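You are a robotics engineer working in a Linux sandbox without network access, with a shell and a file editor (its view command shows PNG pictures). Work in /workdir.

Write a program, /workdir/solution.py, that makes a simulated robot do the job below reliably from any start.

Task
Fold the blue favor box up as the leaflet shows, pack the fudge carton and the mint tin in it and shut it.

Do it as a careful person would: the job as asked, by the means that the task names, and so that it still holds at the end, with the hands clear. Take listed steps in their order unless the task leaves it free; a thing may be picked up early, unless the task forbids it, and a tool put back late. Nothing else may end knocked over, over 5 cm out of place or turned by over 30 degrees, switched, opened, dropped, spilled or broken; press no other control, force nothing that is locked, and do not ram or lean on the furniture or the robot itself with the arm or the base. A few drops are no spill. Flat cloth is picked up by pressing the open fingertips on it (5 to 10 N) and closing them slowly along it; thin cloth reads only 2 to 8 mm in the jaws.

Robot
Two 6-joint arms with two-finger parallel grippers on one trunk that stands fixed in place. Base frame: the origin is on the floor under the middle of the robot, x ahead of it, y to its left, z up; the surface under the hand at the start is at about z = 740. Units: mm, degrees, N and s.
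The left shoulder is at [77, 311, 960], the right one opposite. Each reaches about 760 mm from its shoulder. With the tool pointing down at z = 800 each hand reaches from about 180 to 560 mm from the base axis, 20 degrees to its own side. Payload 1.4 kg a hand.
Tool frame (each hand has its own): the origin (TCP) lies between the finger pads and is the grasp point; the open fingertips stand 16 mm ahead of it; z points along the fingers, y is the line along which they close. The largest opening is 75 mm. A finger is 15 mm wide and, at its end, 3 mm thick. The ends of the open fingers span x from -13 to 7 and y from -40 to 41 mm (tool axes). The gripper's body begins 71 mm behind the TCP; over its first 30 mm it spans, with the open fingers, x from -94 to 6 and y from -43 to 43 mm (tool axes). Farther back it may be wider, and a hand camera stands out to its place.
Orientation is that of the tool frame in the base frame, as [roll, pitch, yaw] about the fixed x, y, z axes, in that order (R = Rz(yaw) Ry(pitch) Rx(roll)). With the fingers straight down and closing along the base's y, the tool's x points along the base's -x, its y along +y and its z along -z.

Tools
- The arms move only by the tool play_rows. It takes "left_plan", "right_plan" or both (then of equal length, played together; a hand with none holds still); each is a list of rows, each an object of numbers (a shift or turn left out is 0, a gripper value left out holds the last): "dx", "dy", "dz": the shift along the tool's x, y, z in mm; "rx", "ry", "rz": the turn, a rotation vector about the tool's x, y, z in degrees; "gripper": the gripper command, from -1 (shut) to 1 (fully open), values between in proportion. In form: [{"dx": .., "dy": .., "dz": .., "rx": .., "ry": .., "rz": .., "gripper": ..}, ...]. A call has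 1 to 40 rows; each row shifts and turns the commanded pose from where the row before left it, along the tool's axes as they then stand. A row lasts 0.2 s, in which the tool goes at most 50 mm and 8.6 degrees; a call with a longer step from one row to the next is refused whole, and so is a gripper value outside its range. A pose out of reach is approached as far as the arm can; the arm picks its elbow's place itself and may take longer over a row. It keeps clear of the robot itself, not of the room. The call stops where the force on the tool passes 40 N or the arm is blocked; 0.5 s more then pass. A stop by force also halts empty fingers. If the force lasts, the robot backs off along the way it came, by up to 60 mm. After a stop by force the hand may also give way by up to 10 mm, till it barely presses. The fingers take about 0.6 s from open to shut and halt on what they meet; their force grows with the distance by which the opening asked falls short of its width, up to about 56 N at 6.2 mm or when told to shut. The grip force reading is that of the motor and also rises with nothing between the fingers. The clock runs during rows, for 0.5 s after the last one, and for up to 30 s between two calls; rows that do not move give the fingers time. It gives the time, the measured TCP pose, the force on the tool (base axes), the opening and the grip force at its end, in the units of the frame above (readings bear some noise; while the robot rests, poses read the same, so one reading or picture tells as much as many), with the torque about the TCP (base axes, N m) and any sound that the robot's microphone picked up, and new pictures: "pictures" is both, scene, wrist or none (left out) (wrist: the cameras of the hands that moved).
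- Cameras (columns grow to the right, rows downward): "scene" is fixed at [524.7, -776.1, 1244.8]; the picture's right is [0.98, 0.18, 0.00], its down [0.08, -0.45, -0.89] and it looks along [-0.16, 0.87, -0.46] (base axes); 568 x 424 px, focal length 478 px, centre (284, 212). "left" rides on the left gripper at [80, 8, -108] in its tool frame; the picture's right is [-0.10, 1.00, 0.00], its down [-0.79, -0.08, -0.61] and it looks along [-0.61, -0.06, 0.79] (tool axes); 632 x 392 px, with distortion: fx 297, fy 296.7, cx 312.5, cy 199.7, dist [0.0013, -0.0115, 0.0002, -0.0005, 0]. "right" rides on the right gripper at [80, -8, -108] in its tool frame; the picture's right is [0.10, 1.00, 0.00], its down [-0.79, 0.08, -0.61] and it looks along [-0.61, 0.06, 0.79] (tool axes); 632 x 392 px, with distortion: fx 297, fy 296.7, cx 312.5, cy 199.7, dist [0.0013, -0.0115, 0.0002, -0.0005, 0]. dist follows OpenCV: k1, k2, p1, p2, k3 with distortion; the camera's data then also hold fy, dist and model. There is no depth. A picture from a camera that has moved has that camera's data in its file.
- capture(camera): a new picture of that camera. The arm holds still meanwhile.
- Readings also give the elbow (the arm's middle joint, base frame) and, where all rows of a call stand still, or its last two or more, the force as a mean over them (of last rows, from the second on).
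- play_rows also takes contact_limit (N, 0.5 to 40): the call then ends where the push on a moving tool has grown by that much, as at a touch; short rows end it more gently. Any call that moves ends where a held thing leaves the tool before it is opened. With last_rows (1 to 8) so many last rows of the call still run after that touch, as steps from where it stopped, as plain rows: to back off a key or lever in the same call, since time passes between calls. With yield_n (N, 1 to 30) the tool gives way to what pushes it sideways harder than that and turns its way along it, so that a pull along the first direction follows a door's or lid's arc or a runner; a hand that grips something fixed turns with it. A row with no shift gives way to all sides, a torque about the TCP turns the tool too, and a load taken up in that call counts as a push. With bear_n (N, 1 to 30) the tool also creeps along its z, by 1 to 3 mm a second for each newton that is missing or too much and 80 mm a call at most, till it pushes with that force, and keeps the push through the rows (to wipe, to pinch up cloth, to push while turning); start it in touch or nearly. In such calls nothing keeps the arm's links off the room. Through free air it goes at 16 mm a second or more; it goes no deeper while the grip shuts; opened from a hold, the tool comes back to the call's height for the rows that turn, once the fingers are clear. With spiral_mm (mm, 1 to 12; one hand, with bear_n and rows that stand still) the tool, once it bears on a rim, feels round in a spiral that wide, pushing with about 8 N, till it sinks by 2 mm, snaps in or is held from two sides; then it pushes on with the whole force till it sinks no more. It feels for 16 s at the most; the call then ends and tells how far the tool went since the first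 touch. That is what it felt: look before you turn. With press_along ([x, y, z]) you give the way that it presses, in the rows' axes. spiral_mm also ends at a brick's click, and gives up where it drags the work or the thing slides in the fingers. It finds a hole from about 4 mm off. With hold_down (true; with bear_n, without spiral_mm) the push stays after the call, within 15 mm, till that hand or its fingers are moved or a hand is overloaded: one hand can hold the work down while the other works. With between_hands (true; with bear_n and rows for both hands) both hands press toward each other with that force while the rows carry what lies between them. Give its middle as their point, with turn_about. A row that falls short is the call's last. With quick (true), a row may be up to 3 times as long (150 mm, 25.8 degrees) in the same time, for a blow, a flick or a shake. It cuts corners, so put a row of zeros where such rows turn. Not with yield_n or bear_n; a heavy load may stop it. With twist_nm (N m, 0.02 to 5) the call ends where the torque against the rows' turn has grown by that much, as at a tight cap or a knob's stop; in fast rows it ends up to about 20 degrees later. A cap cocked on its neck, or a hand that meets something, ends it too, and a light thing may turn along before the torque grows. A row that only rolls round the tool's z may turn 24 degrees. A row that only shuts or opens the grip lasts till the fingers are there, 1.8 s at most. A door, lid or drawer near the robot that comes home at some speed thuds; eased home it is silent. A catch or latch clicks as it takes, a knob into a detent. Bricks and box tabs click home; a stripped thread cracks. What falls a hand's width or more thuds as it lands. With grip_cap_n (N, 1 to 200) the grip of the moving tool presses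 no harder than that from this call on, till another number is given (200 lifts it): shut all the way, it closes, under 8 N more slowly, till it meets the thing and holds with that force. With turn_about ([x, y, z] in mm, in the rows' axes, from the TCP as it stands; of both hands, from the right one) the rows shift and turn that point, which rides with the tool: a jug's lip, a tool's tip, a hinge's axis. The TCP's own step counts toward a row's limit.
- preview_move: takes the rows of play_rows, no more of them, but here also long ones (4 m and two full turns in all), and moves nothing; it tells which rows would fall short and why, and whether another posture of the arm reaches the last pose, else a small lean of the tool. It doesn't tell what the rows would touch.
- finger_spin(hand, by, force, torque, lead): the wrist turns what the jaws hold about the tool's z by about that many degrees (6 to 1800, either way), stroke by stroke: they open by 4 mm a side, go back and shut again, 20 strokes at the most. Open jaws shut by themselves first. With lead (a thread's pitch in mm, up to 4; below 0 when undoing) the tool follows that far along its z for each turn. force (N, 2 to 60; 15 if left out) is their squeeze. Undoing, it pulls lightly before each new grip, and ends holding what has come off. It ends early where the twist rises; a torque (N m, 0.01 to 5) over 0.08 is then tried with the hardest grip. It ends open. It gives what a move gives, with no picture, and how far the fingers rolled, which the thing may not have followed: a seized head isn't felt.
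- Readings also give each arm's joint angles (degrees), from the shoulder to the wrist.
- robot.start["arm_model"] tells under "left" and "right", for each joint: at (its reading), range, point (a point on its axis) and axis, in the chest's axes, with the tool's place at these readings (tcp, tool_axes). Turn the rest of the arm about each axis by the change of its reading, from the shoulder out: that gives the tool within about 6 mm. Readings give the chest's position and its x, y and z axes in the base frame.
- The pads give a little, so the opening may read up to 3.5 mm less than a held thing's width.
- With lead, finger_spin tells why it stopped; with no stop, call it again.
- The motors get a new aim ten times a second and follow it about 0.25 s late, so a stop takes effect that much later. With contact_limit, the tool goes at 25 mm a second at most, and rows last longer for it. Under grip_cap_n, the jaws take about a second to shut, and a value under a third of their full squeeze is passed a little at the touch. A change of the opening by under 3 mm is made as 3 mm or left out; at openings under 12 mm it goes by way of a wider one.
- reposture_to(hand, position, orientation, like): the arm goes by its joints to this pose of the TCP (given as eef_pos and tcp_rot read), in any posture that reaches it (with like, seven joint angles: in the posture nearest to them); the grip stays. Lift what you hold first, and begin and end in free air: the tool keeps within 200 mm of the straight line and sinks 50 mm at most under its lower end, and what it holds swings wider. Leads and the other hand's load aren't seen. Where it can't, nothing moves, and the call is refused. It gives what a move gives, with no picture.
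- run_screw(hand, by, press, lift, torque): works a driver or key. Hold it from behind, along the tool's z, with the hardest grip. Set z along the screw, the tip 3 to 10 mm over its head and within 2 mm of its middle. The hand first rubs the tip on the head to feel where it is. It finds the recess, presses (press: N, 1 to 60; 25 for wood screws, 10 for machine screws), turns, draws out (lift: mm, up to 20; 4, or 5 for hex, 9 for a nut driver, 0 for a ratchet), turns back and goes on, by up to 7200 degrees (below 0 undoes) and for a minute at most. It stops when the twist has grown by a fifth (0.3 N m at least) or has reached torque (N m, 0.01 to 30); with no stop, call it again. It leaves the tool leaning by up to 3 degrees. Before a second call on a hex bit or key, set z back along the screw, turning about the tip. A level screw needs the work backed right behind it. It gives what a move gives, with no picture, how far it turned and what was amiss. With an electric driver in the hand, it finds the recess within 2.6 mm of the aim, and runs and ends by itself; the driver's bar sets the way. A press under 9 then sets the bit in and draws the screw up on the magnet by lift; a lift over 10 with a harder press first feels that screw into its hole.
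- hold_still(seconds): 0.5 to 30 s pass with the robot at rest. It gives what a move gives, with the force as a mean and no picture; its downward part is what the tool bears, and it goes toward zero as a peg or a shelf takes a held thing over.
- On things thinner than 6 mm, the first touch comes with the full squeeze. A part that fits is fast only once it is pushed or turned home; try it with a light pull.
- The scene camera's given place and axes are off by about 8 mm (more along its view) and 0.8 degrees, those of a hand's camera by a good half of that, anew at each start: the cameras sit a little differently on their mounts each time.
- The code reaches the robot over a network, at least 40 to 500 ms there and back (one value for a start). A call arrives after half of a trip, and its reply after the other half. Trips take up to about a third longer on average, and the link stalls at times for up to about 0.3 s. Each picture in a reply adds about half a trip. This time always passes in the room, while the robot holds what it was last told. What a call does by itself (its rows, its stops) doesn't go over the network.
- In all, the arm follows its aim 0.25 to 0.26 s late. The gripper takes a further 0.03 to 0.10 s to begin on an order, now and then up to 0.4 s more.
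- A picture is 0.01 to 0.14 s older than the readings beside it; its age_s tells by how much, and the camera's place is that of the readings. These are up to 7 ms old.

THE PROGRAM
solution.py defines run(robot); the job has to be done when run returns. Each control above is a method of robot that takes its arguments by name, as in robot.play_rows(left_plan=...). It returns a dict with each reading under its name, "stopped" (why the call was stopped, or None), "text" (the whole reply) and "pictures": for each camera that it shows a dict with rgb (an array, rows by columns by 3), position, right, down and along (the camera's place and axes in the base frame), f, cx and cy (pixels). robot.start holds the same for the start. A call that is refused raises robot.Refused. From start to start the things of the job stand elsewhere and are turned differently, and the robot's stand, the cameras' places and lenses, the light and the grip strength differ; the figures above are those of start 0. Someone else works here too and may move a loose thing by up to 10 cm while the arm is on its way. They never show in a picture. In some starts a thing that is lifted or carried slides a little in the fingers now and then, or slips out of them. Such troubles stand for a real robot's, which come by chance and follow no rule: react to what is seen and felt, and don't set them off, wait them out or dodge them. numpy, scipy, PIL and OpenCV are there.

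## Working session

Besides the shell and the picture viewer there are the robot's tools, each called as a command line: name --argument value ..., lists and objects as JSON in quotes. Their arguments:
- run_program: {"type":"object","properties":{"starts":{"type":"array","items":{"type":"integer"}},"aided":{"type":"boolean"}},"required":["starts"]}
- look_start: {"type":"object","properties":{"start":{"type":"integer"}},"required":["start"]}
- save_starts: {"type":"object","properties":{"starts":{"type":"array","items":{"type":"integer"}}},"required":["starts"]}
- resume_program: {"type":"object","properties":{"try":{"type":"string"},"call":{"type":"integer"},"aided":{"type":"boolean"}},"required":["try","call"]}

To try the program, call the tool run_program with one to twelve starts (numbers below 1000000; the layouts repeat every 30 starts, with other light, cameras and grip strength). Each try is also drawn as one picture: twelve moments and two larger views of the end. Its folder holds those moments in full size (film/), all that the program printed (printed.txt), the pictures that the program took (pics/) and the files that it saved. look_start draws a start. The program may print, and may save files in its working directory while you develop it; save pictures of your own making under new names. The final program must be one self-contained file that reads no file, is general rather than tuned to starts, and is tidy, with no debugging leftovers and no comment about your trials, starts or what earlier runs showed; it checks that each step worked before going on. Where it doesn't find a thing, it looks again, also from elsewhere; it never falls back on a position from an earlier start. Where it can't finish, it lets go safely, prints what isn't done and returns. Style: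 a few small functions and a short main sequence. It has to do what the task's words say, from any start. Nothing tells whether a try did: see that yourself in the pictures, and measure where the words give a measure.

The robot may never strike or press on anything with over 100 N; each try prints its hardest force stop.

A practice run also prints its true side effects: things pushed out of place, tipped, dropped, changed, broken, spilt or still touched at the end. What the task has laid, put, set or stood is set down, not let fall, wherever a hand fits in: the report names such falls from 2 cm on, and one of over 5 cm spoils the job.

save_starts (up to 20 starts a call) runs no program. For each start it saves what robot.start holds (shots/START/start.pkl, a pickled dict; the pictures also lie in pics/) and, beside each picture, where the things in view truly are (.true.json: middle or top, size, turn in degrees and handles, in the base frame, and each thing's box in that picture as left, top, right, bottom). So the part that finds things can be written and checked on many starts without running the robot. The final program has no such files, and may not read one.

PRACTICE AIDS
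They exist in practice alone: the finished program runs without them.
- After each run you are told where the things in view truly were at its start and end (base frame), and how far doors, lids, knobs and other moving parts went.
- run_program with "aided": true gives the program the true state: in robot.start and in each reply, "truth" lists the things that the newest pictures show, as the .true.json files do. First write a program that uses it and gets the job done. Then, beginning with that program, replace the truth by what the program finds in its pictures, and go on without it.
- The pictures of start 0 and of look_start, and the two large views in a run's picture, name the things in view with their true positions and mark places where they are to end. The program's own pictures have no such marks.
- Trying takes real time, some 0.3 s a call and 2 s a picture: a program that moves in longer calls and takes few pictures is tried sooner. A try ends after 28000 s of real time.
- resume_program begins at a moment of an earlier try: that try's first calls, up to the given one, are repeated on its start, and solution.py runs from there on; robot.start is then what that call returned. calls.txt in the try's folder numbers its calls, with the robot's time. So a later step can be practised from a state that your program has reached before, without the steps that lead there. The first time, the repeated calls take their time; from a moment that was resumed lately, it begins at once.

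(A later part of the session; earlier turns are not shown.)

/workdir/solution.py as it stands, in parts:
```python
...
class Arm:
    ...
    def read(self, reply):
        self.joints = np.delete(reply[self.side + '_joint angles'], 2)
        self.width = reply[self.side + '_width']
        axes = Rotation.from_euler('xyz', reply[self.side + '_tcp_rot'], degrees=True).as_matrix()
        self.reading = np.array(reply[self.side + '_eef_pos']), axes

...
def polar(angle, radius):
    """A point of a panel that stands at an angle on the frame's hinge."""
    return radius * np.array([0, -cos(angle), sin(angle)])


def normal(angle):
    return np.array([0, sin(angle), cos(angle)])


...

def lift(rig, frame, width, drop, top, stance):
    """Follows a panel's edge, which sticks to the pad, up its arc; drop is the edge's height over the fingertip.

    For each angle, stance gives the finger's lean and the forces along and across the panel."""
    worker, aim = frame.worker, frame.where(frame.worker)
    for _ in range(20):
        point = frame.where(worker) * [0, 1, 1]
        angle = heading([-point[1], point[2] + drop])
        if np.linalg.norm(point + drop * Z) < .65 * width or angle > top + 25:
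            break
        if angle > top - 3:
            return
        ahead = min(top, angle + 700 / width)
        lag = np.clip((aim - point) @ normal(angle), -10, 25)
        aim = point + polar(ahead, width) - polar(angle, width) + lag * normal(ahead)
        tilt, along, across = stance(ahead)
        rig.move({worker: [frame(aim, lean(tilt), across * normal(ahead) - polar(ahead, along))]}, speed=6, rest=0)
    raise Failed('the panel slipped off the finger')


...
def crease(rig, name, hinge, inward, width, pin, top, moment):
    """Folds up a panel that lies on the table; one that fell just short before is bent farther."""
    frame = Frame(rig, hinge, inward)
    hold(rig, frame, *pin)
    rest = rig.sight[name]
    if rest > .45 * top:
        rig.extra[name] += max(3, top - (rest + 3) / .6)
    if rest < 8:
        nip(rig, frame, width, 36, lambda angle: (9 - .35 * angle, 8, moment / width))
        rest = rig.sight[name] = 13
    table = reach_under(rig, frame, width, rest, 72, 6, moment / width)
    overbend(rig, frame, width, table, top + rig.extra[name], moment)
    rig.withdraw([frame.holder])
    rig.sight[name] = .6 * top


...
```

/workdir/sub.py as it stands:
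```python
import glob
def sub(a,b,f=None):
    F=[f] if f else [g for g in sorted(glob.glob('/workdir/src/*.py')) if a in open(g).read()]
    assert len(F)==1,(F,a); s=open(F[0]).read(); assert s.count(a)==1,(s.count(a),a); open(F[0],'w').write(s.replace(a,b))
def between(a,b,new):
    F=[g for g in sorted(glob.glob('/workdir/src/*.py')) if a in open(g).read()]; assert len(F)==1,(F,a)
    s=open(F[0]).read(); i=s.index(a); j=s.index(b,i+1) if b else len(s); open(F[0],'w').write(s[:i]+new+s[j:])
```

```bash
cd /workdir && python3 - <<'E'
exec(open('sub.py').read())
sub("lambda angle: (9 - .35 * angle, 12, moment / width))","lambda angle: (9 - .35 * angle, 8, moment / width))")
sub('def lift(rig, frame, width, drop, top, stance, stride=12, speed=6):','def lift(rig, frame, width, drop, top, stance):')
sub('ahead = min(top, angle + np.degrees(stride / width))','ahead = min(top, angle + 700 / width)')
sub('across * normal(ahead) - polar(ahead, along))]}, speed, rest=0)','across * normal(ahead) - polar(ahead, along))]}, speed=6, rest=0)')
sub('top, stance, stride=17, speed=12)','top, stance)')
E
cat src/*.py > solution.py; diff clean_v3.py solution.py; awk 'length>120' solution.py; python3 -m pyflakes solution.py 2>&1 | head; grep -n "truth\|pickle\|open(\|log(" solution.py; cp solution.py clean_v4.py; rm -rf src_v4; cp -r src src_v4
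```

```text
731a732,739
> def table_bounds(views):
>     """The x of the table's near edge, and how far the table reaches to the right and to the left."""
>     grid = np.stack(np.meshgrid(np.arange(150., 560, 5), np.arange(-520, 521, 5), [TABLE]), -1)[:, :, 0]
>     wood = np.any([view.sample(view.cover, view.project(grid), order=0) < 0 for view in views], 0)
>     x, y = grid[0, wood.sum(0) > 30, 0], grid[wood.sum(1) > 15, 0, 1]
>     return x.min(), {'right': -y.min(), 'left': y.max()}
> 
> 
733c741
<     """Finds the flat blank, and by it and the fingertips the errors of the arms and their cameras."""
---
>     """Finds the table and the flat blank, and by it and the fingertips the errors of the arms and their cameras."""
742a751,752
>     rig.sight.arrange(rig.sight.state, views)
>     rig.edge, rig.ends = table_bounds(views)
830,833d839
< def is_aside(place):
<     return abs(place[1]) > 385 and np.hypot(place[0] - 60, abs(place[1]) - 300) < 465
< 
< 
837c843,845
<     if is_aside(place):
---
>     side = int(place[1] < 0)
>     farthest = rig.ends[rig.arms[side].side] - 45
>     if abs(place[1]) > min(385, farthest - 30) and np.hypot(place[0] - 60, abs(place[1]) - 300) < 465:
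839c847
<     view = rig.overlook(*LOOKOUTS[1])[int(place[1] < 0)]
---
>     view = rig.overlook(*LOOKOUTS[1])[side]
841c849,850
<     spots = [np.array([x, y * view.arm.sign, TABLE + 1]) for y in (415, 440) for x in (380, 330, 430, 290)]
---
>     spots = [np.array([x, min(y, farthest) * view.arm.sign, TABLE + 1])
>              for y in (415, 440) for x in (380, 330, 430, 290)]
877a887,894
> def handholds(rig):
>     """Where on the box, and how turned, a hand may grip: a side that stands, or the front once the lid is up."""
>     if rig.sight['back wall'] > 15:
>         return list(product([58 * X], (90, -90)))
>     standing = [sign for side, sign in SIDES.items() if rig.sight[f'{side} side'] > 65]
>     return list(product([u * X - 89 * sign * Y for u in (0, -30) for sign in standing], (0, 180)))
> 
> 
879c896
<     """Slides the box toward a station by a side, or by the front once the lid is up, as far as one grip allows."""
---
>     """Slides the box toward a station by one of its walls, as far as one grip allows."""
881,884c898
<     grips = list(product([u * X + v * Y for u in (0, -30) for v in (89, -89)], (0, 180)))
<     if rig.sight['back wall'] > 15:
<         grips = list(product([58 * X], (90, -90)))
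<     for arm, (spot, swing), pitch in product(rig.arms, grips, (0, 22, -22)):
---
>     for arm, (spot, swing), pitch in product(rig.arms, handholds(rig), (0, 22, -22)):
907,909c921,924
< def bring(rig, station):
<     """Gets the box to the station that suits the next step."""
<     for _ in range(12):
---
> def bring(rig, stations):
>     """Gets the box to the station that suits the next step and keeps it well on the table."""
>     station = np.array([np.interp(rig.edge, [280, 345], pair) for pair in zip(*stations)])
>     for _ in range(16):
913,914c928
<         flat = min(rig.sight[f'{side} side'] for side in SIDES) < 65
<         (drag if flat else carry)(rig, station)
---
>         (carry if handholds(rig) else drag)(rig, station)
934c948
< def hold(rig, frame, x, y, pitch=-5):
---
> def hold(rig, frame, x, y, pitch=-5, tilt=35):
936c950
<     holder, away = frame.holder, rot(X, -35) @ rot(Y, pitch)
---
>     holder, away = frame.holder, rot(X, -tilt) @ rot(Y, pitch)
955c969
<         if frame.where(worker)[1] > -width - 6:
---
>         if frame.where(worker)[1] > -width - 1:
1194c1208
<     hold(rig, frame, 0, 55)
---
>     hold(rig, frame, 0, 54, tilt=29)
1312,1313c1326,1330
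< # Stations: the x, y and heading of the box that give both hands room for a step.
< FOR_SIDES, FOR_ENDS, FOR_WINGS, FOR_LID = np.array([[455, 0, 0], [345, 80, 90], [482, 0, 0], [362, 35, 98.]])
---
> # Stations: the box's x, y and heading that give both hands room for a step, if the table's edge is near and if far.
> FOR_SIDES = (455, 0, 0), (470, 0, 0)
> FOR_ENDS = (368, 105, 90), (400, 140, 90)
> FOR_WINGS = (482, 0, 0), (530, 0, 0)
> FOR_LID = (362, 35, 98), (405, 35, 98)
1316c1333
< def folding(station, least, action, *arguments):
---
> def folding(stations, least, action, *arguments):
1322c1339
<         bring(rig, station)
---
>         bring(rig, stations)
python3.13: No module named pyflakes
```

```bash
cd /workdir && cat src/d_sight.py
```

```text
# ---------------------------------------------------------------- sight

LABELS = {'fudge carton': (55, 36, 95), 'mint tin': (50, 50, 78)}  # length, width, per cent of that rectangle


class View:
    """One picture, with its colours sorted and the camera's place."""

    def __init__(self, picture, arm):
        self.lens, self.arm, self.joints = picture, arm, arm.joints - arm.BACKLASH * arm.way
        self.rgb = cv2.GaussianBlur(np.float32(picture['rgb'] * arm.gains), (0, 0), .7)
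        self.contrast = self.rgb[..., 2] - self.rgb[..., 0]
        self.blue = self.contrast / (self.rgb[..., 2] + self.rgb[..., 0] + 30)
        grey = (self.blue < .14) & ((self.blue > -.1) | (self.rgb[..., 0] < 60))
        grey = cv2.morphologyEx(np.uint8(grey), cv2.MORPH_OPEN, np.ones((7, 7)))
        self.hidden = cv2.dilate(grey, np.ones((7, 7))).astype(np.float32)  # the robot, mostly
        self.cover = np.where(self.blue > .2, 1, self.hidden - 1)
        axes = Rotation.from_matrix(np.array([picture[k] for k in ('right', 'down', 'along')]).T).as_matrix()
        tcp, tool = arm.reading
        self.mount = (picture['position'] - tcp) @ tool, tool.T @ axes

    def aim(self, errors):
        """Places the camera, given the errors of the arm and of the camera's mount."""
        self.tcp, self.tool = self.arm.chain(self.joints, errors[:12])[:2]
        self.eye = self.tcp + self.tool @ (self.mount[0] + errors[12:15])
        self.axes = self.tool @ turned(errors[15:]) @ self.mount[1]

    def project(self, points):
        local, lens = (points - self.eye) @ self.axes, self.lens
        x, y = np.moveaxis(local[..., :2] / np.maximum(local[..., 2:], 1e-3), -1, 0)
        k1, k2, p1, p2, k3 = lens.get('dist', [0] * 5)
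        r2 = np.minimum(x * x + y * y, 2.5)
        scale = 1 + r2 * (k1 + r2 * (k2 + r2 * k3))
        x, y = x * scale + 2 * p1 * x * y + p2 * (r2 + 2 * x * x), y * scale + 2 * p2 * x * y + p1 * (r2 + 2 * y * y)
        return np.stack([lens['f'] * x + lens['cx'], lens.get('fy', lens['f']) * y + lens['cy']], -1)

    @staticmethod
    def sample(image, pixels, outside=0., order=1):
        return map_coordinates(image, [pixels[..., 1], pixels[..., 0]], order=order, cval=outside)

    def overlap(self, places):
        """How many pixels within the card's outline are blue, less those that show the table."""
        mask = np.zeros(self.cover.shape, np.uint8)
        for corners, turn, shift in zip(CARD.corners, *places):
            cv2.fillConvexPoly(mask, np.int32(8 * self.project(corners @ turn.T + shift).clip(-2e3, 2e3)), 1, shift=3)
        return self.cover[mask > 0].sum()

    def edges(self, rims, places, reach):
        """The rim samples at which blue should end in this picture, and where it does so nearby.

        Gives those samples, their pixels, the direction out of the blue and the offset (or nan)."""
        points = CARD.put(rims, places)
        shown = self.sample(self.hidden, self.project(points), 1) == 0
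        rims, points = rims[shown], points[shown]
        rays, distance = unit(points - self.eye), np.linalg.norm(points - self.eye, axis=1)
        along = np.einsum('nij,nj->ni', places[0][rims[:, 0].astype(int)], rims[:, 4:])
        aside = unit(np.cross(rays, along)) * 1.2 / self.lens['f']
        (depth1, blue1), (depth2, blue2) = (CARD.cast(self.eye, rays + k * aside, places) for k in (1, -1))
        shown = (blue1 != blue2) & (CARD.cast(self.eye, rays, places)[0] > distance - 2)
        pixels = self.project(points[shown])
        out = unit(self.project(self.eye + (rays + aside * np.where(blue1, -1, 1)[:, None])[shown]) - pixels)
        steps = np.arange(-reach - 2, reach + 2.1, .5)
        line = pixels[:, None] + steps[:, None] * out[:, None]
        blue, contrast = self.sample(self.blue, line), self.sample(self.contrast, line)
        drop = contrast[:, 2:-6] - contrast[:, 6:-2]
        valid = (blue[:, :-8] > .2) & (blue[:, :-8] - blue[:, 7:-1] > .17) & (drop > 8)
        valid &= self.sample(self.hidden, line[:, 8:], 1) == 0
        best = (valid * drop * np.exp(-(steps[4:-4] / reach) ** 2)).argmax(1)
        weights = np.maximum(drop, 1e-3) ** 4 * (np.abs(np.arange(drop.shape[1]) - best[:, None]) <= 3)
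        offsets = np.where(valid.any(1), weights @ steps[4:-4] / weights.sum(1), np.nan)
        return rims[shown], pixels, out, offsets

    def support(self, rims, places, reach):
        """The length of the rims that show in the picture, less that of those that should and don't."""
        _, pixels, _, offsets = self.edges(rims, places, reach)
        crowd = np.exp(-np.sum((pixels[:, None] - pixels) ** 2, 2) / 128).sum(1)
        return 2.5 * np.sum((np.nan_to_num(np.exp(-2 * (offsets / reach) ** 2)) - .4) / crowd)

    def find(self, name, height=TABLE + 19):
        """At how many levels of brightness a thing's printed label shows, and its x, y and heading."""
        grid = np.stack(np.meshgrid(np.arange(150., 720), np.arange(-640, 640), [height]), -1)[:, :, 0]
        pixels, disc = self.project(grid), cv2.getStructuringElement(cv2.MORPH_ELLIPSE, (9, 9))
        white, blue = np.float32(self.sample(self.rgb.min(2), pixels)), self.sample(self.blue, pixels)
        paper, found = cv2.morphologyEx(white, cv2.MORPH_CLOSE, disc), []
        for level in np.geomspace(50, 245, 36):
            pale = cv2.morphologyEx(np.uint8(paper > level), cv2.MORPH_OPEN, disc)
            for contour in cv2.findContours(pale, cv2.RETR_LIST, cv2.CHAIN_APPROX_SIMPLE)[0]:
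                middle, size, angle = cv2.minAreaRect(contour)
                shape = max(size) + 1, min(size) + 1, 100 * cv2.contourArea(contour) / (np.prod(size) + 1)
                if np.abs(np.subtract(shape, LABELS[name])) @ [1, 1, .5] < 14:
                    label = cv2.drawContours(0 * pale, [contour], 0, 1, -1) > 0
                    angle, tint = angle + 90 * (size[0] < size[1]), blue[label].mean()
                    ends = self.sample(blue, middle + np.outer([-36, 36], [cos(angle), sin(angle)]))
                    printed = np.mean(white[label] < .88 * paper[label]) > .1 and abs(tint) < .22
                    if printed and (name == 'mint tin' or ends.max() < tint - .12):  # the carton is golden
                        found.append((*(grid[0, 0, :2] + middle), angle))
        return max([(0, 0, 0, 0)] + [(sum(np.hypot(x - a, y - b) < 4 for a, b, _ in found), x, y, angle)
                                     for x, y, angle in found])


class Sight:
    """A running estimate of the box's place, its hinge angles and the errors of both arms."""
    POSE, ANGLES = slice(0, 3), slice(3, 3 + len(NAMES))
    # For each arm: the errors of its joints, foot and camera mount, then what the posture adds to the joints'.
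    ERRORS = dict(zip(SIDES, ANGLES.stop + np.arange(48).reshape(2, 24)))
    LASTING = [1, 1.2, 1.2, 3, 1.5, 2.5, 10, 3, 3, .5, .8, .1, 5, 4, 6, .4, .4, .4]
    PASSING = [.1, .12, .12, .25, .25, .3]

    def __init__(self):
        spread = np.r_[300, 300, 90, np.ones(len(NAMES)), (self.LASTING + self.PASSING) * 2]
        self.state, self.covariance = np.zeros(len(spread)), np.diag(spread ** 2)
        self.random, self.found = np.random.default_rng(0), False

    def __getitem__(self, name):
        return self.state[3 + NAMES.index(name)]

    def __setitem__(self, name, angle):
        self.state[3 + NAMES.index(name)] = angle

    def doubt(self, name):
        return np.sqrt(self.covariance.diagonal()[3 + NAMES.index(name)])

    def forget(self, indices, spread):
        self.covariance[indices], self.covariance[:, indices] = 0, 0
        self.covariance[indices, indices] = np.square(spread)

    def loosen(self, views, moved):
        """Allows for what has changed since the last pictures."""
        self.covariance[self.POSE, self.POSE] += np.diag([moved, moved, moved / 3]) ** 2
        self.forget(np.arange(3, self.ANGLES.stop), np.clip(np.abs(self.state[self.ANGLES]) / 2, .2, 6))
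        for view in views:
            passing = self.ERRORS[view.arm.side][18:]
            self.state[passing] = 0
            self.forget(passing, self.PASSING)

    def errors(self, state, arm):
        errors = state[self.ERRORS[arm.side]]
        return np.r_[errors[:6] + errors[18:], errors[6:18]]

    def arrange(self, state, views):
        for view in views:
            view.aim(self.errors(state, view.arm))
        return CARD.places(state[self.POSE], state[self.ANGLES])

    def search(self, views, around, spread):
        """The state whose place of the box, within a spread, best covers the blue in the pictures."""
        self.arrange(self.state, views)
        u, v, z = CARD.put(CARD.faces, CARD.places(ZERO, self.state[self.ANGLES])).T
        poses = around + self.random.uniform(-1, 1, (20 * spread[0] + 500, 3)) * spread
        for step in (20, 12, 7, 4, 2):
            x, y, turn = poses.T[..., None]
            points = np.stack([x + u * cos(turn) - v * sin(turn), y + u * sin(turn) + v * cos(turn), z + 0 * x], -1)
            scores = sum(view.sample(view.cover, view.project(points), order=0).sum(1) for view in views)
            best = poses[np.argsort(-scores)[:40]]
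            poses = np.r_[best, np.repeat(best, 15, 0) + self.random.normal(0, step, (600, 3)) * [1, 1, .4]]
        return np.r_[best[0], self.state[3:]]

    def scan(self, state, views, names):
        """The angles of a chain of hinges that the pictures bear out best; a third one bends with the second."""
        indices, state = [3 + NAMES.index(name) for name in names], state.copy()
        rims = CARD.rims[np.isin(CARD.rims[:, 0], CARD.carried(names[0]))]

        def chain(angles):
            first, second = angles
            if 'lid' in names:  # only a lid that is caught keeps the back wall upright
                return np.array([min(first, 91 if second > 60 else 54), second, np.interp(second, [5, 90], [58, 88])])
            return np.array([min(first, 91) if 'wall' in names[0] else first, second, second])[:len(names)]

        def score(angles, reach):
            state[indices] = chain(angles)
            places = self.arrange(state, views)
            surprise = np.abs(state - self.state)[indices].sum() / 30
            weight = .05 if names[1:] else .01
            return sum(view.support(rims, places, reach) + weight * view.overlap(places) for view in views) - surprise
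        grid = np.arange(-50 if 'ear' in names[0] else 0, 112, 6. if names[1:] else 2.)
        tried = [np.array([first, second]) for first in grid for second in (grid if names[1:] else [0])]
        for reach in (9, 6, 4, 3):
            best = sorted(tried, key=lambda angles: -score(angles, reach))[:6]
            tried = best + [angles + self.random.normal(0, reach * .5, 2) for angles in best * 6]
        return chain(best[0])

    def settle(self, state, misses, noise):
        """One Gauss-Newton step toward the likeliest state; gives it and its covariance."""
        miss = misses(state)
        slopes = np.array([misses(state + step) - miss for step in np.eye(len(state)) * .01]).T / .01
        weights = 1 / (noise ** 2 + 4 * miss ** 2)
        known = np.linalg.inv(self.covariance)
        covariance = np.linalg.inv(slopes.T * weights @ slopes + known)
        return state - covariance @ (slopes.T @ (weights * miss) + known @ (state - self.state)), covariance

    def fit(self, state, views, reaches):
        """Draws the model onto the pictures' edges; gives it, its covariance and the share that matches."""
        for reach in reaches:
            places = self.arrange(state, views)
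            found = [view.edges(CARD.rims, places, reach) for view in views]
            offsets = np.concatenate([edge[3] for edge in found])

            def misses(trial):
                places = self.arrange(trial, views)
                moves = [np.sum((view.project(CARD.put(rims, places)) - pixels) * out, 1)
                         for view, (rims, pixels, out, _) in zip(views, found)]
                return (np.concatenate(moves) - offsets)[np.isfinite(offsets)]
            state, covariance = self.settle(state, misses, .5 + reach / 2)
        return state, covariance, np.sum(np.abs(offsets) < 1.5) / (len(offsets) + 10)

    def guesses(self, views):
        """States from which to start a fit, in rounds that trust the last estimate less and less."""
        if self.found:
            yield [self.state, self.search(views, self.state[self.POSE], (40, 40, 12))]
        turns = (-20, 0, 0, 20) if self.found else range(0, 360, 60)
        yield [self.search(views, (430, 0, self.state[2] + turn), (200, 350, 30)) for turn in turns]

    def observe(self, views, moved, folded=(), least=.55):
        """Updates the estimate from pictures; folded names the hinges whose angles are in doubt."""
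        self.loosen(views, moved)
        for guesses in self.guesses(views):
            state = max((self.fit(guess, views, (24, 14, 8, 4)) for guess in guesses), key=lambda fit: fit[2])[0]
            if folded:
                indices = [3 + NAMES.index(name) for name in folded]
                self.state[indices] = state[indices] = self.scan(state, views, list(folded))
                self.forget(indices, 6)
            if np.abs(state - self.state)[self.POSE].max() > 25:
                self.state[self.POSE] = state[self.POSE]
                self.forget([0, 1, 2], [30, 30, 10])
            state, covariance, self.match = self.fit(state, views, (8, 4, 3))
            if self.match > least:
                self.state, self.covariance, self.found = state, covariance, True
                return True
        return False

    def sight_fingers(self, views):
        """Calibrates a camera's mount by the open fingertips, which stay dark in all of its pictures."""
        view, light = views[0], np.max([view.rgb for view in views], axis=(0, 3))

        def tips(state):
            self.arrange(state, [view])
            return view.project(view.tcp + np.array([[5.2, -39.6, 15.5], [5.2, 39.6, 15.5]]) @ view.tool.T)
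        seen = []
        for left, top in np.round(tips(self.state) - 25).astype(int):
            window = cv2.resize(light[top:top + 60, left:left + 50], None, fx=4, fy=4, interpolation=cv2.INTER_CUBIC)
            dark = window < (np.percentile(window, 5) + np.median(window[:60])) / 2
            labels, stats = cv2.connectedComponentsWithStats(np.uint8(dark))[1:3]
            rows, columns = np.nonzero(labels == 1 + stats[1:, cv2.CC_STAT_AREA].argmax())
            seen.append((left - .4 + columns[rows < rows.min() + 6].mean() / 4, top - .5 + rows.min() / 4))
        state = self.state
        for noise in (20, 5, 1, .4):
            state, covariance = self.settle(state, lambda trial: (tips(trial) - seen).ravel(), noise)
        self.state, self.covariance = state, covariance
```

```bash
cd /workdir && cmp solution.py clean_v4.py && echo same && wc -l solution.py && python3 -c "import ast;ast.parse(open('solution.py').read())" && ls runs | tail -3
```

```text
same
1377 solution.py
152_start414
152_start43
152_start59
```

run_program --starts '[500,501,502,503,504,505,506,507,508,509,510,511]'

```text
start 500: the program ran to its end; ended at 1498 s after 595 calls; force stops 0; side effects: none; picture: runs/153_start500/film.png
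truly, at the start (base frame, mm): blue favor box middle [388.0, -5.0, 741.0], turned -120.0 degrees; fudge carton middle [573.0, 102.0, 749.0], turned 73.0 degrees; blue favor box inside top [389.0, -5.0, 743.0], turned -120.0 degrees; mint tin middle [283.0, -232.0, 749.0], turned 17.0 degrees; blue favor box right back ear middle [407.0, -145.0, 741.0], turned to 0.0 degrees (shut 90.0, open 0.0); blue favor box right side middle [331.0, -102.0, 741.0], turned to -0.0 degrees (shut 90.0, open 0.0); blue favor box right lid wing middle [486.0, -178.0, 741.0], turned to 0.0 degrees (shut 90.0, open 0.0); blue favor box right front ear middle [256.0, -58.0, 741.0], turned to -0.0 degrees (shut 90.0, open 0.0); blue favor box back wall middle [463.0, -48.0, 741.0], turned to -0.0 degrees (shut 90.0, open 0.0); blue favor box lid middle [534.0, -89.0, 741.0], turned to -0.0 degrees (shut 90.0, open 0.0); blue favor box front wall middle [312.0, 39.0, 741.0], turned to -0.0 degrees (shut 90.0, open 0.0); blue favor box wall top middle [287.0, 54.0, 741.0], turned to -0.0 degrees (shut 90.0, open 0.0); blue favor box lid flap middle [601.0, -128.0, 741.0], turned to 0.0 degrees (shut 90.0, open 0.0); blue favor box inner wall middle [263.0, 68.0, 741.0], turned to -0.0 degrees (shut 90.0, open 0.0); blue favor box left back ear middle [519.0, 49.0, 741.0], turned to 0.0 degrees (shut 90.0, open 0.0); blue favor box left side middle [444.0, 92.0, 741.0], turned to -0.0 degrees (shut 90.0, open 0.0)
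truly, at the end (base frame, mm): blue favor box wall top middle [354.0, 100.0, 793.0], turned to 87.7 degrees (shut 90.0, open 0.0); blue favor box front wall middle [354.0, 103.0, 767.0], turned to 89.4 degrees (shut 90.0, open 0.0); blue favor box inner wall middle [355.0, 96.0, 768.0], turned to 91.5 degrees (shut 90.0, open 0.0); blue favor box lid flap middle [355.0, 92.0, 768.0], turned to 85.6 degrees (shut 90.0, open 0.0); blue favor box back wall middle [371.0, -20.0, 767.0], turned to 87.6 degrees (shut 90.0, open 0.0); blue favor box lid middle [363.0, 35.0, 791.0], turned to 94.1 degrees (shut 90.0, open 0.0); blue favor box left lid wing middle [443.0, 49.0, 772.0], turned to 92.3 degrees (shut 90.0, open 0.0); blue favor box left side middle [448.0, 54.0, 767.0], turned to 90.7 degrees (shut 90.0, open 0.0); blue favor box right lid wing middle [282.0, 26.0, 772.0], turned to 91.6 degrees (shut 90.0, open 0.0); blue favor box right side middle [276.0, 30.0, 767.0], turned to 89.6 degrees (shut 90.0, open 0.0)
truly, parts that move: blue favor box right back ear turns from 90 (shut) to 0 (open) degrees: 0 at the start, -63.9 to 148.8 on the way, 89.4 at the end; blue favor box right side turns from 90 (shut) to 0 (open) degrees: -0 at the start, -0 to 156.6 on the way, 89.6 at the end; blue favor box right lid wing turns from 90 (shut) to 0 (open) degrees: 0 at the start, 0 to 155 on the way, 91.6 at the end; blue favor box right front ear turns from 90 (shut) to 0 (open) degrees: -0 at the start, -62.9 to 151.9 on the way, 89.6 at the end; blue favor box back wall turns from 90 (shut) to 0 (open) degrees: -0 at the start, -4 to 90.5 on the way, 87.6 at the end; blue favor box lid turns from 90 (shut) to 0 (open) degrees: -0 at the start, -0.1 to 94.1 on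 the way, 94.1 at the end; blue favor box front wall turns from 90 (shut) to 0 (open) degrees: -0 at the start, -0 to 90.5 on the way, 89.4 at the end; blue favor box wall top turns from 90 (shut) to 0 (open) degrees: -0 at the start, -0 to 98.6 on the way, 87.7 at the end
The box is folded, packed and shut.

start 501: the program ran to its end; ended at 1265 s after 562 calls; force stops 0; side effects: none; picture: runs/153_start501/film.png
truly, at the start (base frame, mm): blue favor box middle [372.0, -105.0, 741.0], turned 16.0 degrees; fudge carton middle [462.0, 191.0, 749.0], turned 29.0 degrees; blue favor box inside top [372.0, -104.0, 743.0], turned 16.0 degrees; mint tin middle [380.0, -440.0, 749.0], turned -63.0 degrees; blue favor box left lid wing middle [228.0, 32.0, 741.0], turned to 0.0 degrees (shut 90.0, open 0.0); blue favor box lid middle [326.0, 58.0, 741.0], turned to -0.0 degrees (shut 90.0, open 0.0); blue favor box lid flap middle [304.0, 132.0, 741.0], turned to 0.0 degrees (shut 90.0, open 0.0); blue favor box left back ear middle [241.0, -53.0, 741.0], turned to 0.0 degrees (shut 90.0, open 0.0); blue favor box back wall middle [348.0, -21.0, 741.0], turned to -0.0 degrees (shut 90.0, open 0.0); blue favor box left front ear middle [289.0, -220.0, 741.0], turned to -0.0 degrees (shut 90.0, open 0.0); blue favor box right lid wing middle [422.0, 88.0, 741.0], turned to 0.0 degrees (shut 90.0, open 0.0); blue favor box inner wall middle [412.0, -244.0, 741.0], turned to -0.0 degrees (shut 90.0, open 0.0); blue favor box wall top middle [404.0, -217.0, 741.0], turned to -0.0 degrees (shut 90.0, open 0.0); blue favor box left side middle [265.0, -136.0, 741.0], turned to -0.0 degrees (shut 90.0, open 0.0); blue favor box front wall middle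 [397.0, -189.0, 741.0], turned to -0.0 degrees (shut 90.0, open 0.0); blue favor box right back ear middle [456.0, 9.0, 741.0], turned to 0.0 degrees (shut 90.0, open 0.0)
truly, at the end (base frame, mm): blue favor box wall top middle [365.0, 101.0, 793.0], turned to 84.1 degrees (shut 90.0, open 0.0); blue favor box front wall middle [365.0, 104.0, 767.0], turned to 89.5 degrees (shut 90.0, open 0.0); blue favor box inner wall middle [366.0, 97.0, 768.0], turned to 95.1 degrees (shut 90.0, open 0.0); blue favor box lid flap middle [366.0, 92.0, 769.0], turned to 86.1 degrees (shut 90.0, open 0.0); blue favor box back wall middle [378.0, -20.0, 767.0], turned to 87.6 degrees (shut 90.0, open 0.0); blue favor box lid middle [372.0, 35.0, 791.0], turned to 93.6 degrees (shut 90.0, open 0.0); blue favor box left side middle [457.0, 52.0, 767.0], turned to 90.9 degrees (shut 90.0, open 0.0); blue favor box right lid wing middle [291.0, 29.0, 773.0], turned to 91.8 degrees (shut 90.0, open 0.0); blue favor box right side middle [285.0, 33.0, 767.0], turned to 89.5 degrees (shut 90.0, open 0.0); leaflet middle [747.0, -209.0, 873.0], turned -84.0 degrees
truly, parts that move: blue favor box left lid wing turns from 90 (shut) to 0 (open) degrees: 0 at the start, 0 to 156.6 on the way, 92.7 at the end; blue favor box lid turns from 90 (shut) to 0 (open) degrees: -0 at the start, -0.1 to 93.6 on the way, 93.6 at the end; blue favor box lid flap turns from 90 (shut) to 0 (open) degrees: 0 at the start, 0 to 106 on the way, 86.1 at the end; blue favor box left back ear turns from 90 (shut) to 0 (open) degrees: 0 at the start, -39.4 to 148.9 on the way, 89.5 at the end; blue favor box back wall turns from 90 (shut) to 0 (open) degrees: -0 at the start, -5.2 to 90.5 on the way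, 87.6 at the end; blue favor box left front ear turns from 90 (shut) to 0 (open) degrees: -0 at the start, -39.4 to 150.5 on the way, 89.6 at the end; blue favor box right lid wing turns from 90 (shut) to 0 (open) degrees: 0 at the start, 0 to 155.2 on the way, 91.8 at the end; blue favor box inner wall turns from 90 (shut) to 0 (open) degrees: -0 at the start, -0.9 to 111.3 on the way, 95.1 at the end
The box is folded, packed and shut.

start 502: the program ran to its end; ended at 1200 s after 562 calls; force stops 0; side effects: none; picture: runs/153_start502/film.png
truly, at the start (base frame, mm): blue favor box middle [394.0, -85.0, 741.0], turned 134.0 degrees; fudge carton middle [442.0, 228.0, 749.0], turned 127.0 degrees; blue favor box inside top [393.0, -86.0, 743.0], turned 134.0 degrees; mint tin middle [461.0, -410.0, 749.0], turned 97.0 degrees; blue favor box right side middle [316.0, -4.0, 741.0], turned to -0.0 degrees (shut 90.0, open 0.0); blue favor box right front ear middle [379.0, 56.0, 741.0], turned to -0.0 degrees (shut 90.0, open 0.0); blue favor box right back ear middle [254.0, -65.0, 741.0], turned to 0.0 degrees (shut 90.0, open 0.0); blue favor box right lid wing middle [201.0, -133.0, 741.0], turned to 0.0 degrees (shut 90.0, open 0.0); blue favor box front wall middle [457.0, -24.0, 741.0], turned to -0.0 degrees (shut 90.0, open 0.0); blue favor box back wall middle [331.0, -146.0, 741.0], turned to -0.0 degrees (shut 90.0, open 0.0); blue favor box wall top middle [478.0, -4.0, 741.0], turned to -0.0 degrees (shut 90.0, open 0.0); blue favor box inner wall middle [498.0, 16.0, 741.0], turned to -0.0 degrees (shut 90.0, open 0.0); blue favor box lid middle [273.0, -203.0, 741.0], turned to -0.0 degrees (shut 90.0, open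 0.0); blue favor box lid flap middle [217.0, -257.0, 741.0], turned to 0.0 degrees (shut 90.0, open 0.0); blue favor box left lid wing middle [341.0, -277.0, 741.0], turned to 0.0 degrees (shut 90.0, open 0.0); blue favor box left side middle [472.0, -166.0, 741.0], turned to -0.0 degrees (shut 90.0, open 0.0)
truly, at the end (base frame, mm): blue favor box wall top middle [359.0, 99.0, 793.0], turned to 89.2 degrees (shut 90.0, open 0.0); blue favor box front wall middle [358.0, 103.0, 767.0], turned to 89.4 degrees (shut 90.0, open 0.0); blue favor box inner wall middle [359.0, 96.0, 767.0], turned to 90.1 degrees (shut 90.0, open 0.0); blue favor box lid flap middle [360.0, 91.0, 768.0], turned to 85.6 degrees (shut 90.0, open 0.0); blue favor box back wall middle [376.0, -20.0, 767.0], turned to 87.6 degrees (shut 90.0, open 0.0); blue favor box lid middle [368.0, 35.0, 791.0], turned to 94.1 degrees (shut 90.0, open 0.0); blue favor box left side middle [452.0, 54.0, 767.0], turned to 91.1 degrees (shut 90.0, open 0.0); blue favor box right lid wing middle [288.0, 25.0, 772.0], turned to 93.1 degrees (shut 90.0, open 0.0); blue favor box right side middle [281.0, 29.0, 767.0], turned to 89.6 degrees (shut 90.0, open 0.0); leaflet middle [797.0, -203.0, 873.0], turned -102.0 degrees
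truly, parts that move: blue favor box right side turns from 90 (shut) to 0 (open) degrees: -0 at the start, -0 to 157.6 on the way, 89.6 at the end; blue favor box right front ear turns from 90 (shut) to 0 (open) degrees: -0 at the start, -63.8 to 152.7 on the way, 89.6 at the end; blue favor box right back ear turns from 90 (shut) to 0 (open) degrees: 0 at the start, -67.9 to 148.1 on the way, 89.4 at the end; blue favor box right lid wing turns from 90 (shut) to 0 (open) degrees: 0 at the start, 0 to 157.9 on the way, 93.1 at the end; blue favor box front wall turns from 90 (shut) to 0 (open) degrees: -0 at the start, -0 to 90.6 on the way, 89.4 at the end; blue favor box back wall turns from 90 (shut) to 0 (open) degrees: -0 at the start, -4.4 to 90.5 on the way, 87.6 at the end; blue favor box wall top turns from 90 (shut) to 0 (open) degrees: -0 at the start, -0 to 98.2 on the way, 89.2 at the end; blue favor box inner wall turns from 90 (shut) to 0 (open) degrees: -0 at the start, -1.5 to 110.8 on the way, 90.1 at the end
The box is folded, packed and shut.

start 503: the program ran to its end; ended at 1529 s after 589 calls; force stops 0; side effects: none; picture: runs/153_start503/film.png
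truly, at the start (base frame, mm): blue favor box middle [421.0, -100.0, 741.0], turned -95.0 degrees; fudge carton middle [422.0, 177.0, 749.0], turned -165.0 degrees; blue favor box inside top [423.0, -100.0, 743.0], turned -95.0 degrees; mint tin middle [344.0, -394.0, 749.0], turned -97.0 degrees; blue favor box right front ear middle [324.0, -203.0, 741.0], turned to -0.0 degrees (shut 90.0, open 0.0); blue favor box right side middle [411.0, -212.0, 741.0], turned to -0.0 degrees (shut 90.0, open 0.0); blue favor box left front ear middle [344.0, 20.0, 741.0], turned to -0.0 degrees (shut 90.0, open 0.0); blue favor box inner wall middle [277.0, -87.0, 741.0], turned to -0.0 degrees (shut 90.0, open 0.0); blue favor box wall top middle [306.0, -89.0, 741.0], turned to -0.0 degrees (shut 90.0, open 0.0); blue favor box right back ear middle [497.0, -219.0, 741.0], turned to 0.0 degrees (shut 90.0, open 0.0); blue favor box front wall middle [334.0, -92.0, 741.0], turned to -0.0 degrees (shut 90.0, open 0.0); blue favor box left side middle [431.0, 12.0, 741.0], turned to -0.0 degrees (shut 90.0, open 0.0); blue favor box back wall middle [508.0, -108.0, 741.0], turned to -0.0 degrees (shut 90.0, open 0.0); blue favor box right lid wing middle [583.0, -216.0, 741.0], turned to 0.0 degrees (shut 90.0, open 0.0); blue favor box left back ear middle [518.0, 4.0, 741.0], turned to 0.0 degrees (shut 90.0, open 0.0); blue favor box lid middle [590.0, -115.0, 741.0], turned to -0.0 degrees (shut 90.0, open 0.0)
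truly, at the end (base frame, mm): blue favor box wall top middle [348.0, 109.0, 793.0], turned to 83.5 degrees (shut 90.0, open 0.0); blue favor box front wall middle [348.0, 112.0, 767.0], turned to 89.5 degrees (shut 90.0, open 0.0); blue favor box inner wall middle [349.0, 105.0, 768.0], turned to 95.7 degrees (shut 90.0, open 0.0); blue favor box lid flap middle [350.0, 100.0, 769.0], turned to 86.1 degrees (shut 90.0, open 0.0); blue favor box back wall middle [365.0, -12.0, 767.0], turned to 87.6 degrees (shut 90.0, open 0.0); blue favor box lid middle [358.0, 44.0, 791.0], turned to 93.6 degrees (shut 90.0, open 0.0); blue favor box left lid wing middle [437.0, 57.0, 773.0], turned to 95.4 degrees (shut 90.0, open 0.0); blue favor box left side middle [442.0, 63.0, 767.0], turned to 91.1 degrees (shut 90.0, open 0.0); blue favor box right lid wing middle [277.0, 35.0, 773.0], turned to 92.3 degrees (shut 90.0, open 0.0); blue favor box right side middle [271.0, 38.0, 767.0], turned to 89.5 degrees (shut 90.0, open 0.0)
truly, parts that move: blue favor box right front ear turns from 90 (shut) to 0 (open) degrees: -0 at the start, -52.8 to 150.3 on the way, 89.6 at the end; blue favor box right side turns from 90 (shut) to 0 (open) degrees: -0 at the start, -0 to 153.2 on the way, 89.5 at the end; blue favor box left front ear turns from 90 (shut) to 0 (open) degrees: -0 at the start, -63.6 to 149.9 on the way, 89.6 at the end; blue favor box inner wall turns from 90 (shut) to 0 (open) degrees: -0 at the start, -0.6 to 111.9 on the way, 95.7 at the end; blue favor box wall top turns from 90 (shut) to 0 (open) degrees: -0 at the start, -0 to 98.4 on the way, 83.5 at the end; blue favor box right back ear turns from 90 (shut) to 0 (open) degrees: 0 at the start, -52.8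 to 148.1 on the way, 89.4 at the end; blue favor box front wall turns from 90 (shut) to 0 (open) degrees: -0 at the start, -0 to 90.5 on the way, 89.5 at the end; blue favor box left side turns from 90 (shut) to 0 (open) degrees: -0 at the start, -0 to 157.1 on the way, 91.1 at the end
The box is folded, packed and shut.

start 504: the program ran to its end; ended at 1346 s after 610 calls; force stops 0; side effects: none; picture: runs/153_start504/film.png
truly, at the start (base frame, mm): blue favor box middle [419.0, -89.0, 741.0], turned -107.0 degrees; fudge carton middle [453.0, 126.0, 749.0], turned 150.0 degrees; blue favor box inside top [421.0, -89.0, 743.0], turned -107.0 degrees; mint tin middle [429.0, -415.0, 749.0], turned 37.0 degrees; red plug middle [440.0, -945.0, 747.0], turned -90.0 degrees; three-shaped numeral middle [449.0, 844.0, 748.0], turned -83.0 degrees
truly, at the end (base frame, mm): blue favor box middle [365.0, 38.0, 741.0], turned -172.0 degrees; blue favor box wall top middle [357.0, 96.0, 793.0], turned to 86.9 degrees (shut 90.0, open 0.0); blue favor box front wall middle [357.0, 99.0, 767.0], turned to 89.4 degrees (shut 90.0, open 0.0); blue favor box inner wall middle [358.0, 92.0, 768.0], turned to 92.3 degrees (shut 90.0, open 0.0); blue favor box lid flap middle [359.0, 87.0, 768.0], turned to 85.4 degrees (shut 90.0, open 0.0); blue favor box back wall middle [374.0, -25.0, 767.0], turned to 87.6 degrees (shut 90.0, open 0.0); blue favor box lid middle [366.0, 31.0, 791.0], turned to 94.3 degrees (shut 90.0, open 0.0); blue favor box left side middle [451.0, 49.0, 767.0], turned to 91.0 degrees (shut 90.0, open 0.0); blue favor box right lid wing middle [285.0, 22.0, 772.0], turned to 90.8 degrees (shut 90.0, open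 0.0); blue favor box right side middle [280.0, 26.0, 767.0], turned to 89.9 degrees (shut 90.0, open 0.0)
truly, parts that move: blue favor box right side turns from 90 (shut) to 0 (open) degrees: -0 at the start, -0 to 150.9 on the way, 89.9 at the end; blue favor box right front ear turns from 90 (shut) to 0 (open) degrees: -0 at the start, -44.3 to 150.6 on the way, 89.6 at the end; blue favor box front wall turns from 90 (shut) to 0 (open) degrees: -0 at the start, -0 to 90.6 on the way, 89.4 at the end; blue favor box left front ear turns from 90 (shut) to 0 (open) degrees: -0 at the start, -62.1 to 149.6 on the way, 89.6 at the end; blue favor box right back ear turns from 90 (shut) to 0 (open) degrees: 0 at the start, -44.3 to 148.6 on the way, 89.5 at the end; blue favor box wall top turns from 90 (shut) to 0 (open) degrees: -0 at the start, -0 to 98.4 on the way, 86.9 at the end; blue favor box back wall turns from 90 (shut) to 0 (open) degrees: -0 at the start, -2.8 to 90.5 on the way, 87.6 at the end; blue favor box inner wall turns from 90 (shut) to 0 (open) degrees: -0 at the start, -1.5 to 111.4 on the way, 92.3 at the end
Trouble while trying to fold the right side: the panel slipped off the finger
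The box is folded, packed and shut.

start 505: the program ran to its end; ended at 1506 s after 603 calls; force stops 0; side effects: none; picture: runs/153_start505/film.png
truly, at the start (base frame, mm): blue favor box middle [318.0, -47.0, 741.0], turned -67.0 degrees; fudge carton middle [383.0, 246.0, 749.0], turned -106.0 degrees; blue favor box inside top [320.0, -47.0, 743.0], turned -67.0 degrees; mint tin middle [549.0, -161.0, 749.0], turned 174.0 degrees; blue favor box left back ear middle [356.0, 89.0, 741.0], turned to 0.0 degrees (shut 90.0, open 0.0); blue favor box left side middle [275.0, 56.0, 741.0], turned to -0.0 degrees (shut 90.0, open 0.0); blue favor box left lid wing middle [439.0, 112.0, 741.0], turned to 0.0 degrees (shut 90.0, open 0.0); blue favor box left front ear middle [195.0, 23.0, 741.0], turned to -0.0 degrees (shut 90.0, open 0.0); blue favor box back wall middle [399.0, -14.0, 741.0], turned to -0.0 degrees (shut 90.0, open 0.0); blue favor box lid middle [475.0, 18.0, 741.0], turned to -0.0 degrees (shut 90.0, open 0.0); blue favor box front wall middle [238.0, -81.0, 741.0], turned to -0.0 degrees (shut 90.0, open 0.0); blue favor box wall top middle [211.0, -92.0, 741.0], turned to -0.0 degrees (shut 90.0, open 0.0); blue favor box lid flap middle [546.0, 47.0, 741.0], turned to -0.0 degrees (shut 90.0, open 0.0); blue favor box inner wall middle [185.0, -103.0, 741.0], turned to -0.0 degrees (shut 90.0, open 0.0); blue favor box right back ear middle [441.0, -117.0, 741.0], turned to 0.0 degrees (shut 90.0, open 0.0); blue favor box right side middle [361.0, -151.0, 741.0], turned to -0.0 degrees (shut 90.0, open 0.0)
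truly, at the end (base frame, mm): blue favor box middle [362.0, 43.0, 741.0], turned -172.0 degrees; blue favor box wall top middle [354.0, 101.0, 793.0], turned to 86.7 degrees (shut 90.0, open 0.0); blue favor box front wall middle [354.0, 105.0, 767.0], turned to 89.5 degrees (shut 90.0, open 0.0); blue favor box inner wall middle [355.0, 97.0, 768.0], turned to 92.5 degrees (shut 90.0, open 0.0); blue favor box lid flap middle [355.0, 93.0, 768.0], turned to 85.4 degrees (shut 90.0, open 0.0); blue favor box back wall middle [371.0, -19.0, 767.0], turned to 87.6 degrees (shut 90.0, open 0.0); blue favor box lid middle [363.0, 36.0, 791.0], turned to 94.3 degrees (shut 90.0, open 0.0); blue favor box left side middle [447.0, 55.0, 767.0], turned to 91.2 degrees (shut 90.0, open 0.0); blue favor box right lid wing middle [283.0, 28.0, 772.0], turned to 93.1 degrees (shut 90.0, open 0.0); blue favor box right side middle [276.0, 32.0, 767.0], turned to 89.6 degrees (shut 90.0, open 0.0); leaflet middle [758.0, -222.0, 873.0], turned -99.0 degrees
truly, parts that move: blue favor box left back ear turns from 90 (shut) to 0 (open) degrees: 0 at the start, -55.3 to 148.2 on the way, 89.5 at the end; blue favor box left side turns from 90 (shut) to 0 (open) degrees: -0 at the start, -0 to 154 on the way, 91.2 at the end; blue favor box left lid wing turns from 90 (shut) to 0 (open) degrees: 0 at the start, 0 to 154.9 on the way, 91.7 at the end; blue favor box left front ear turns from 90 (shut) to 0 (open) degrees: -0 at the start, -55.3 to 150.8 on the way, 89.6 at the end; blue favor box back wall turns from 90 (shut) to 0 (open) degrees: -0 at the start, -3.6 to 90.5 on the way, 87.6 at the end; blue favor box lid turns from 90 (shut) to 0 (open) degrees: -0 at the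 start, -0.1 to 94.3 on the way, 94.3 at the end; blue favor box front wall turns from 90 (shut) to 0 (open) degrees: -0 at the start, -0 to 90.6 on the way, 89.5 at the end; blue favor box wall top turns from 90 (shut) to 0 (open) degrees: -0 at the start, -0 to 98.7 on the way, 86.7 at the end
The box is folded, packed and shut.

start 506: the program ran to its end; ended at 1415 s after 568 calls; force stops 0; side effects: none; picture: runs/153_start506/film.png
truly, at the start (base frame, mm): blue favor box middle [516.0, -263.0, 741.0], turned 38.0 degrees; fudge carton middle [521.0, 154.0, 749.0], turned -57.0 degrees; blue favor box inside top [515.0, -262.0, 743.0], turned 38.0 degrees; mint tin middle [454.0, -521.0, 749.0], turned 0.0 degrees; blue favor box left side middle [428.0, -332.0, 741.0], turned to -0.0 degrees (shut 90.0, open 0.0); blue favor box left front ear middle [481.0, -401.0, 741.0], turned to -0.0 degrees (shut 90.0, open 0.0); blue favor box left back ear middle [374.0, -264.0, 741.0], turned to 0.0 degrees (shut 90.0, open 0.0); blue favor box left lid wing middle [331.0, -190.0, 741.0], turned to 0.0 degrees (shut 90.0, open 0.0)
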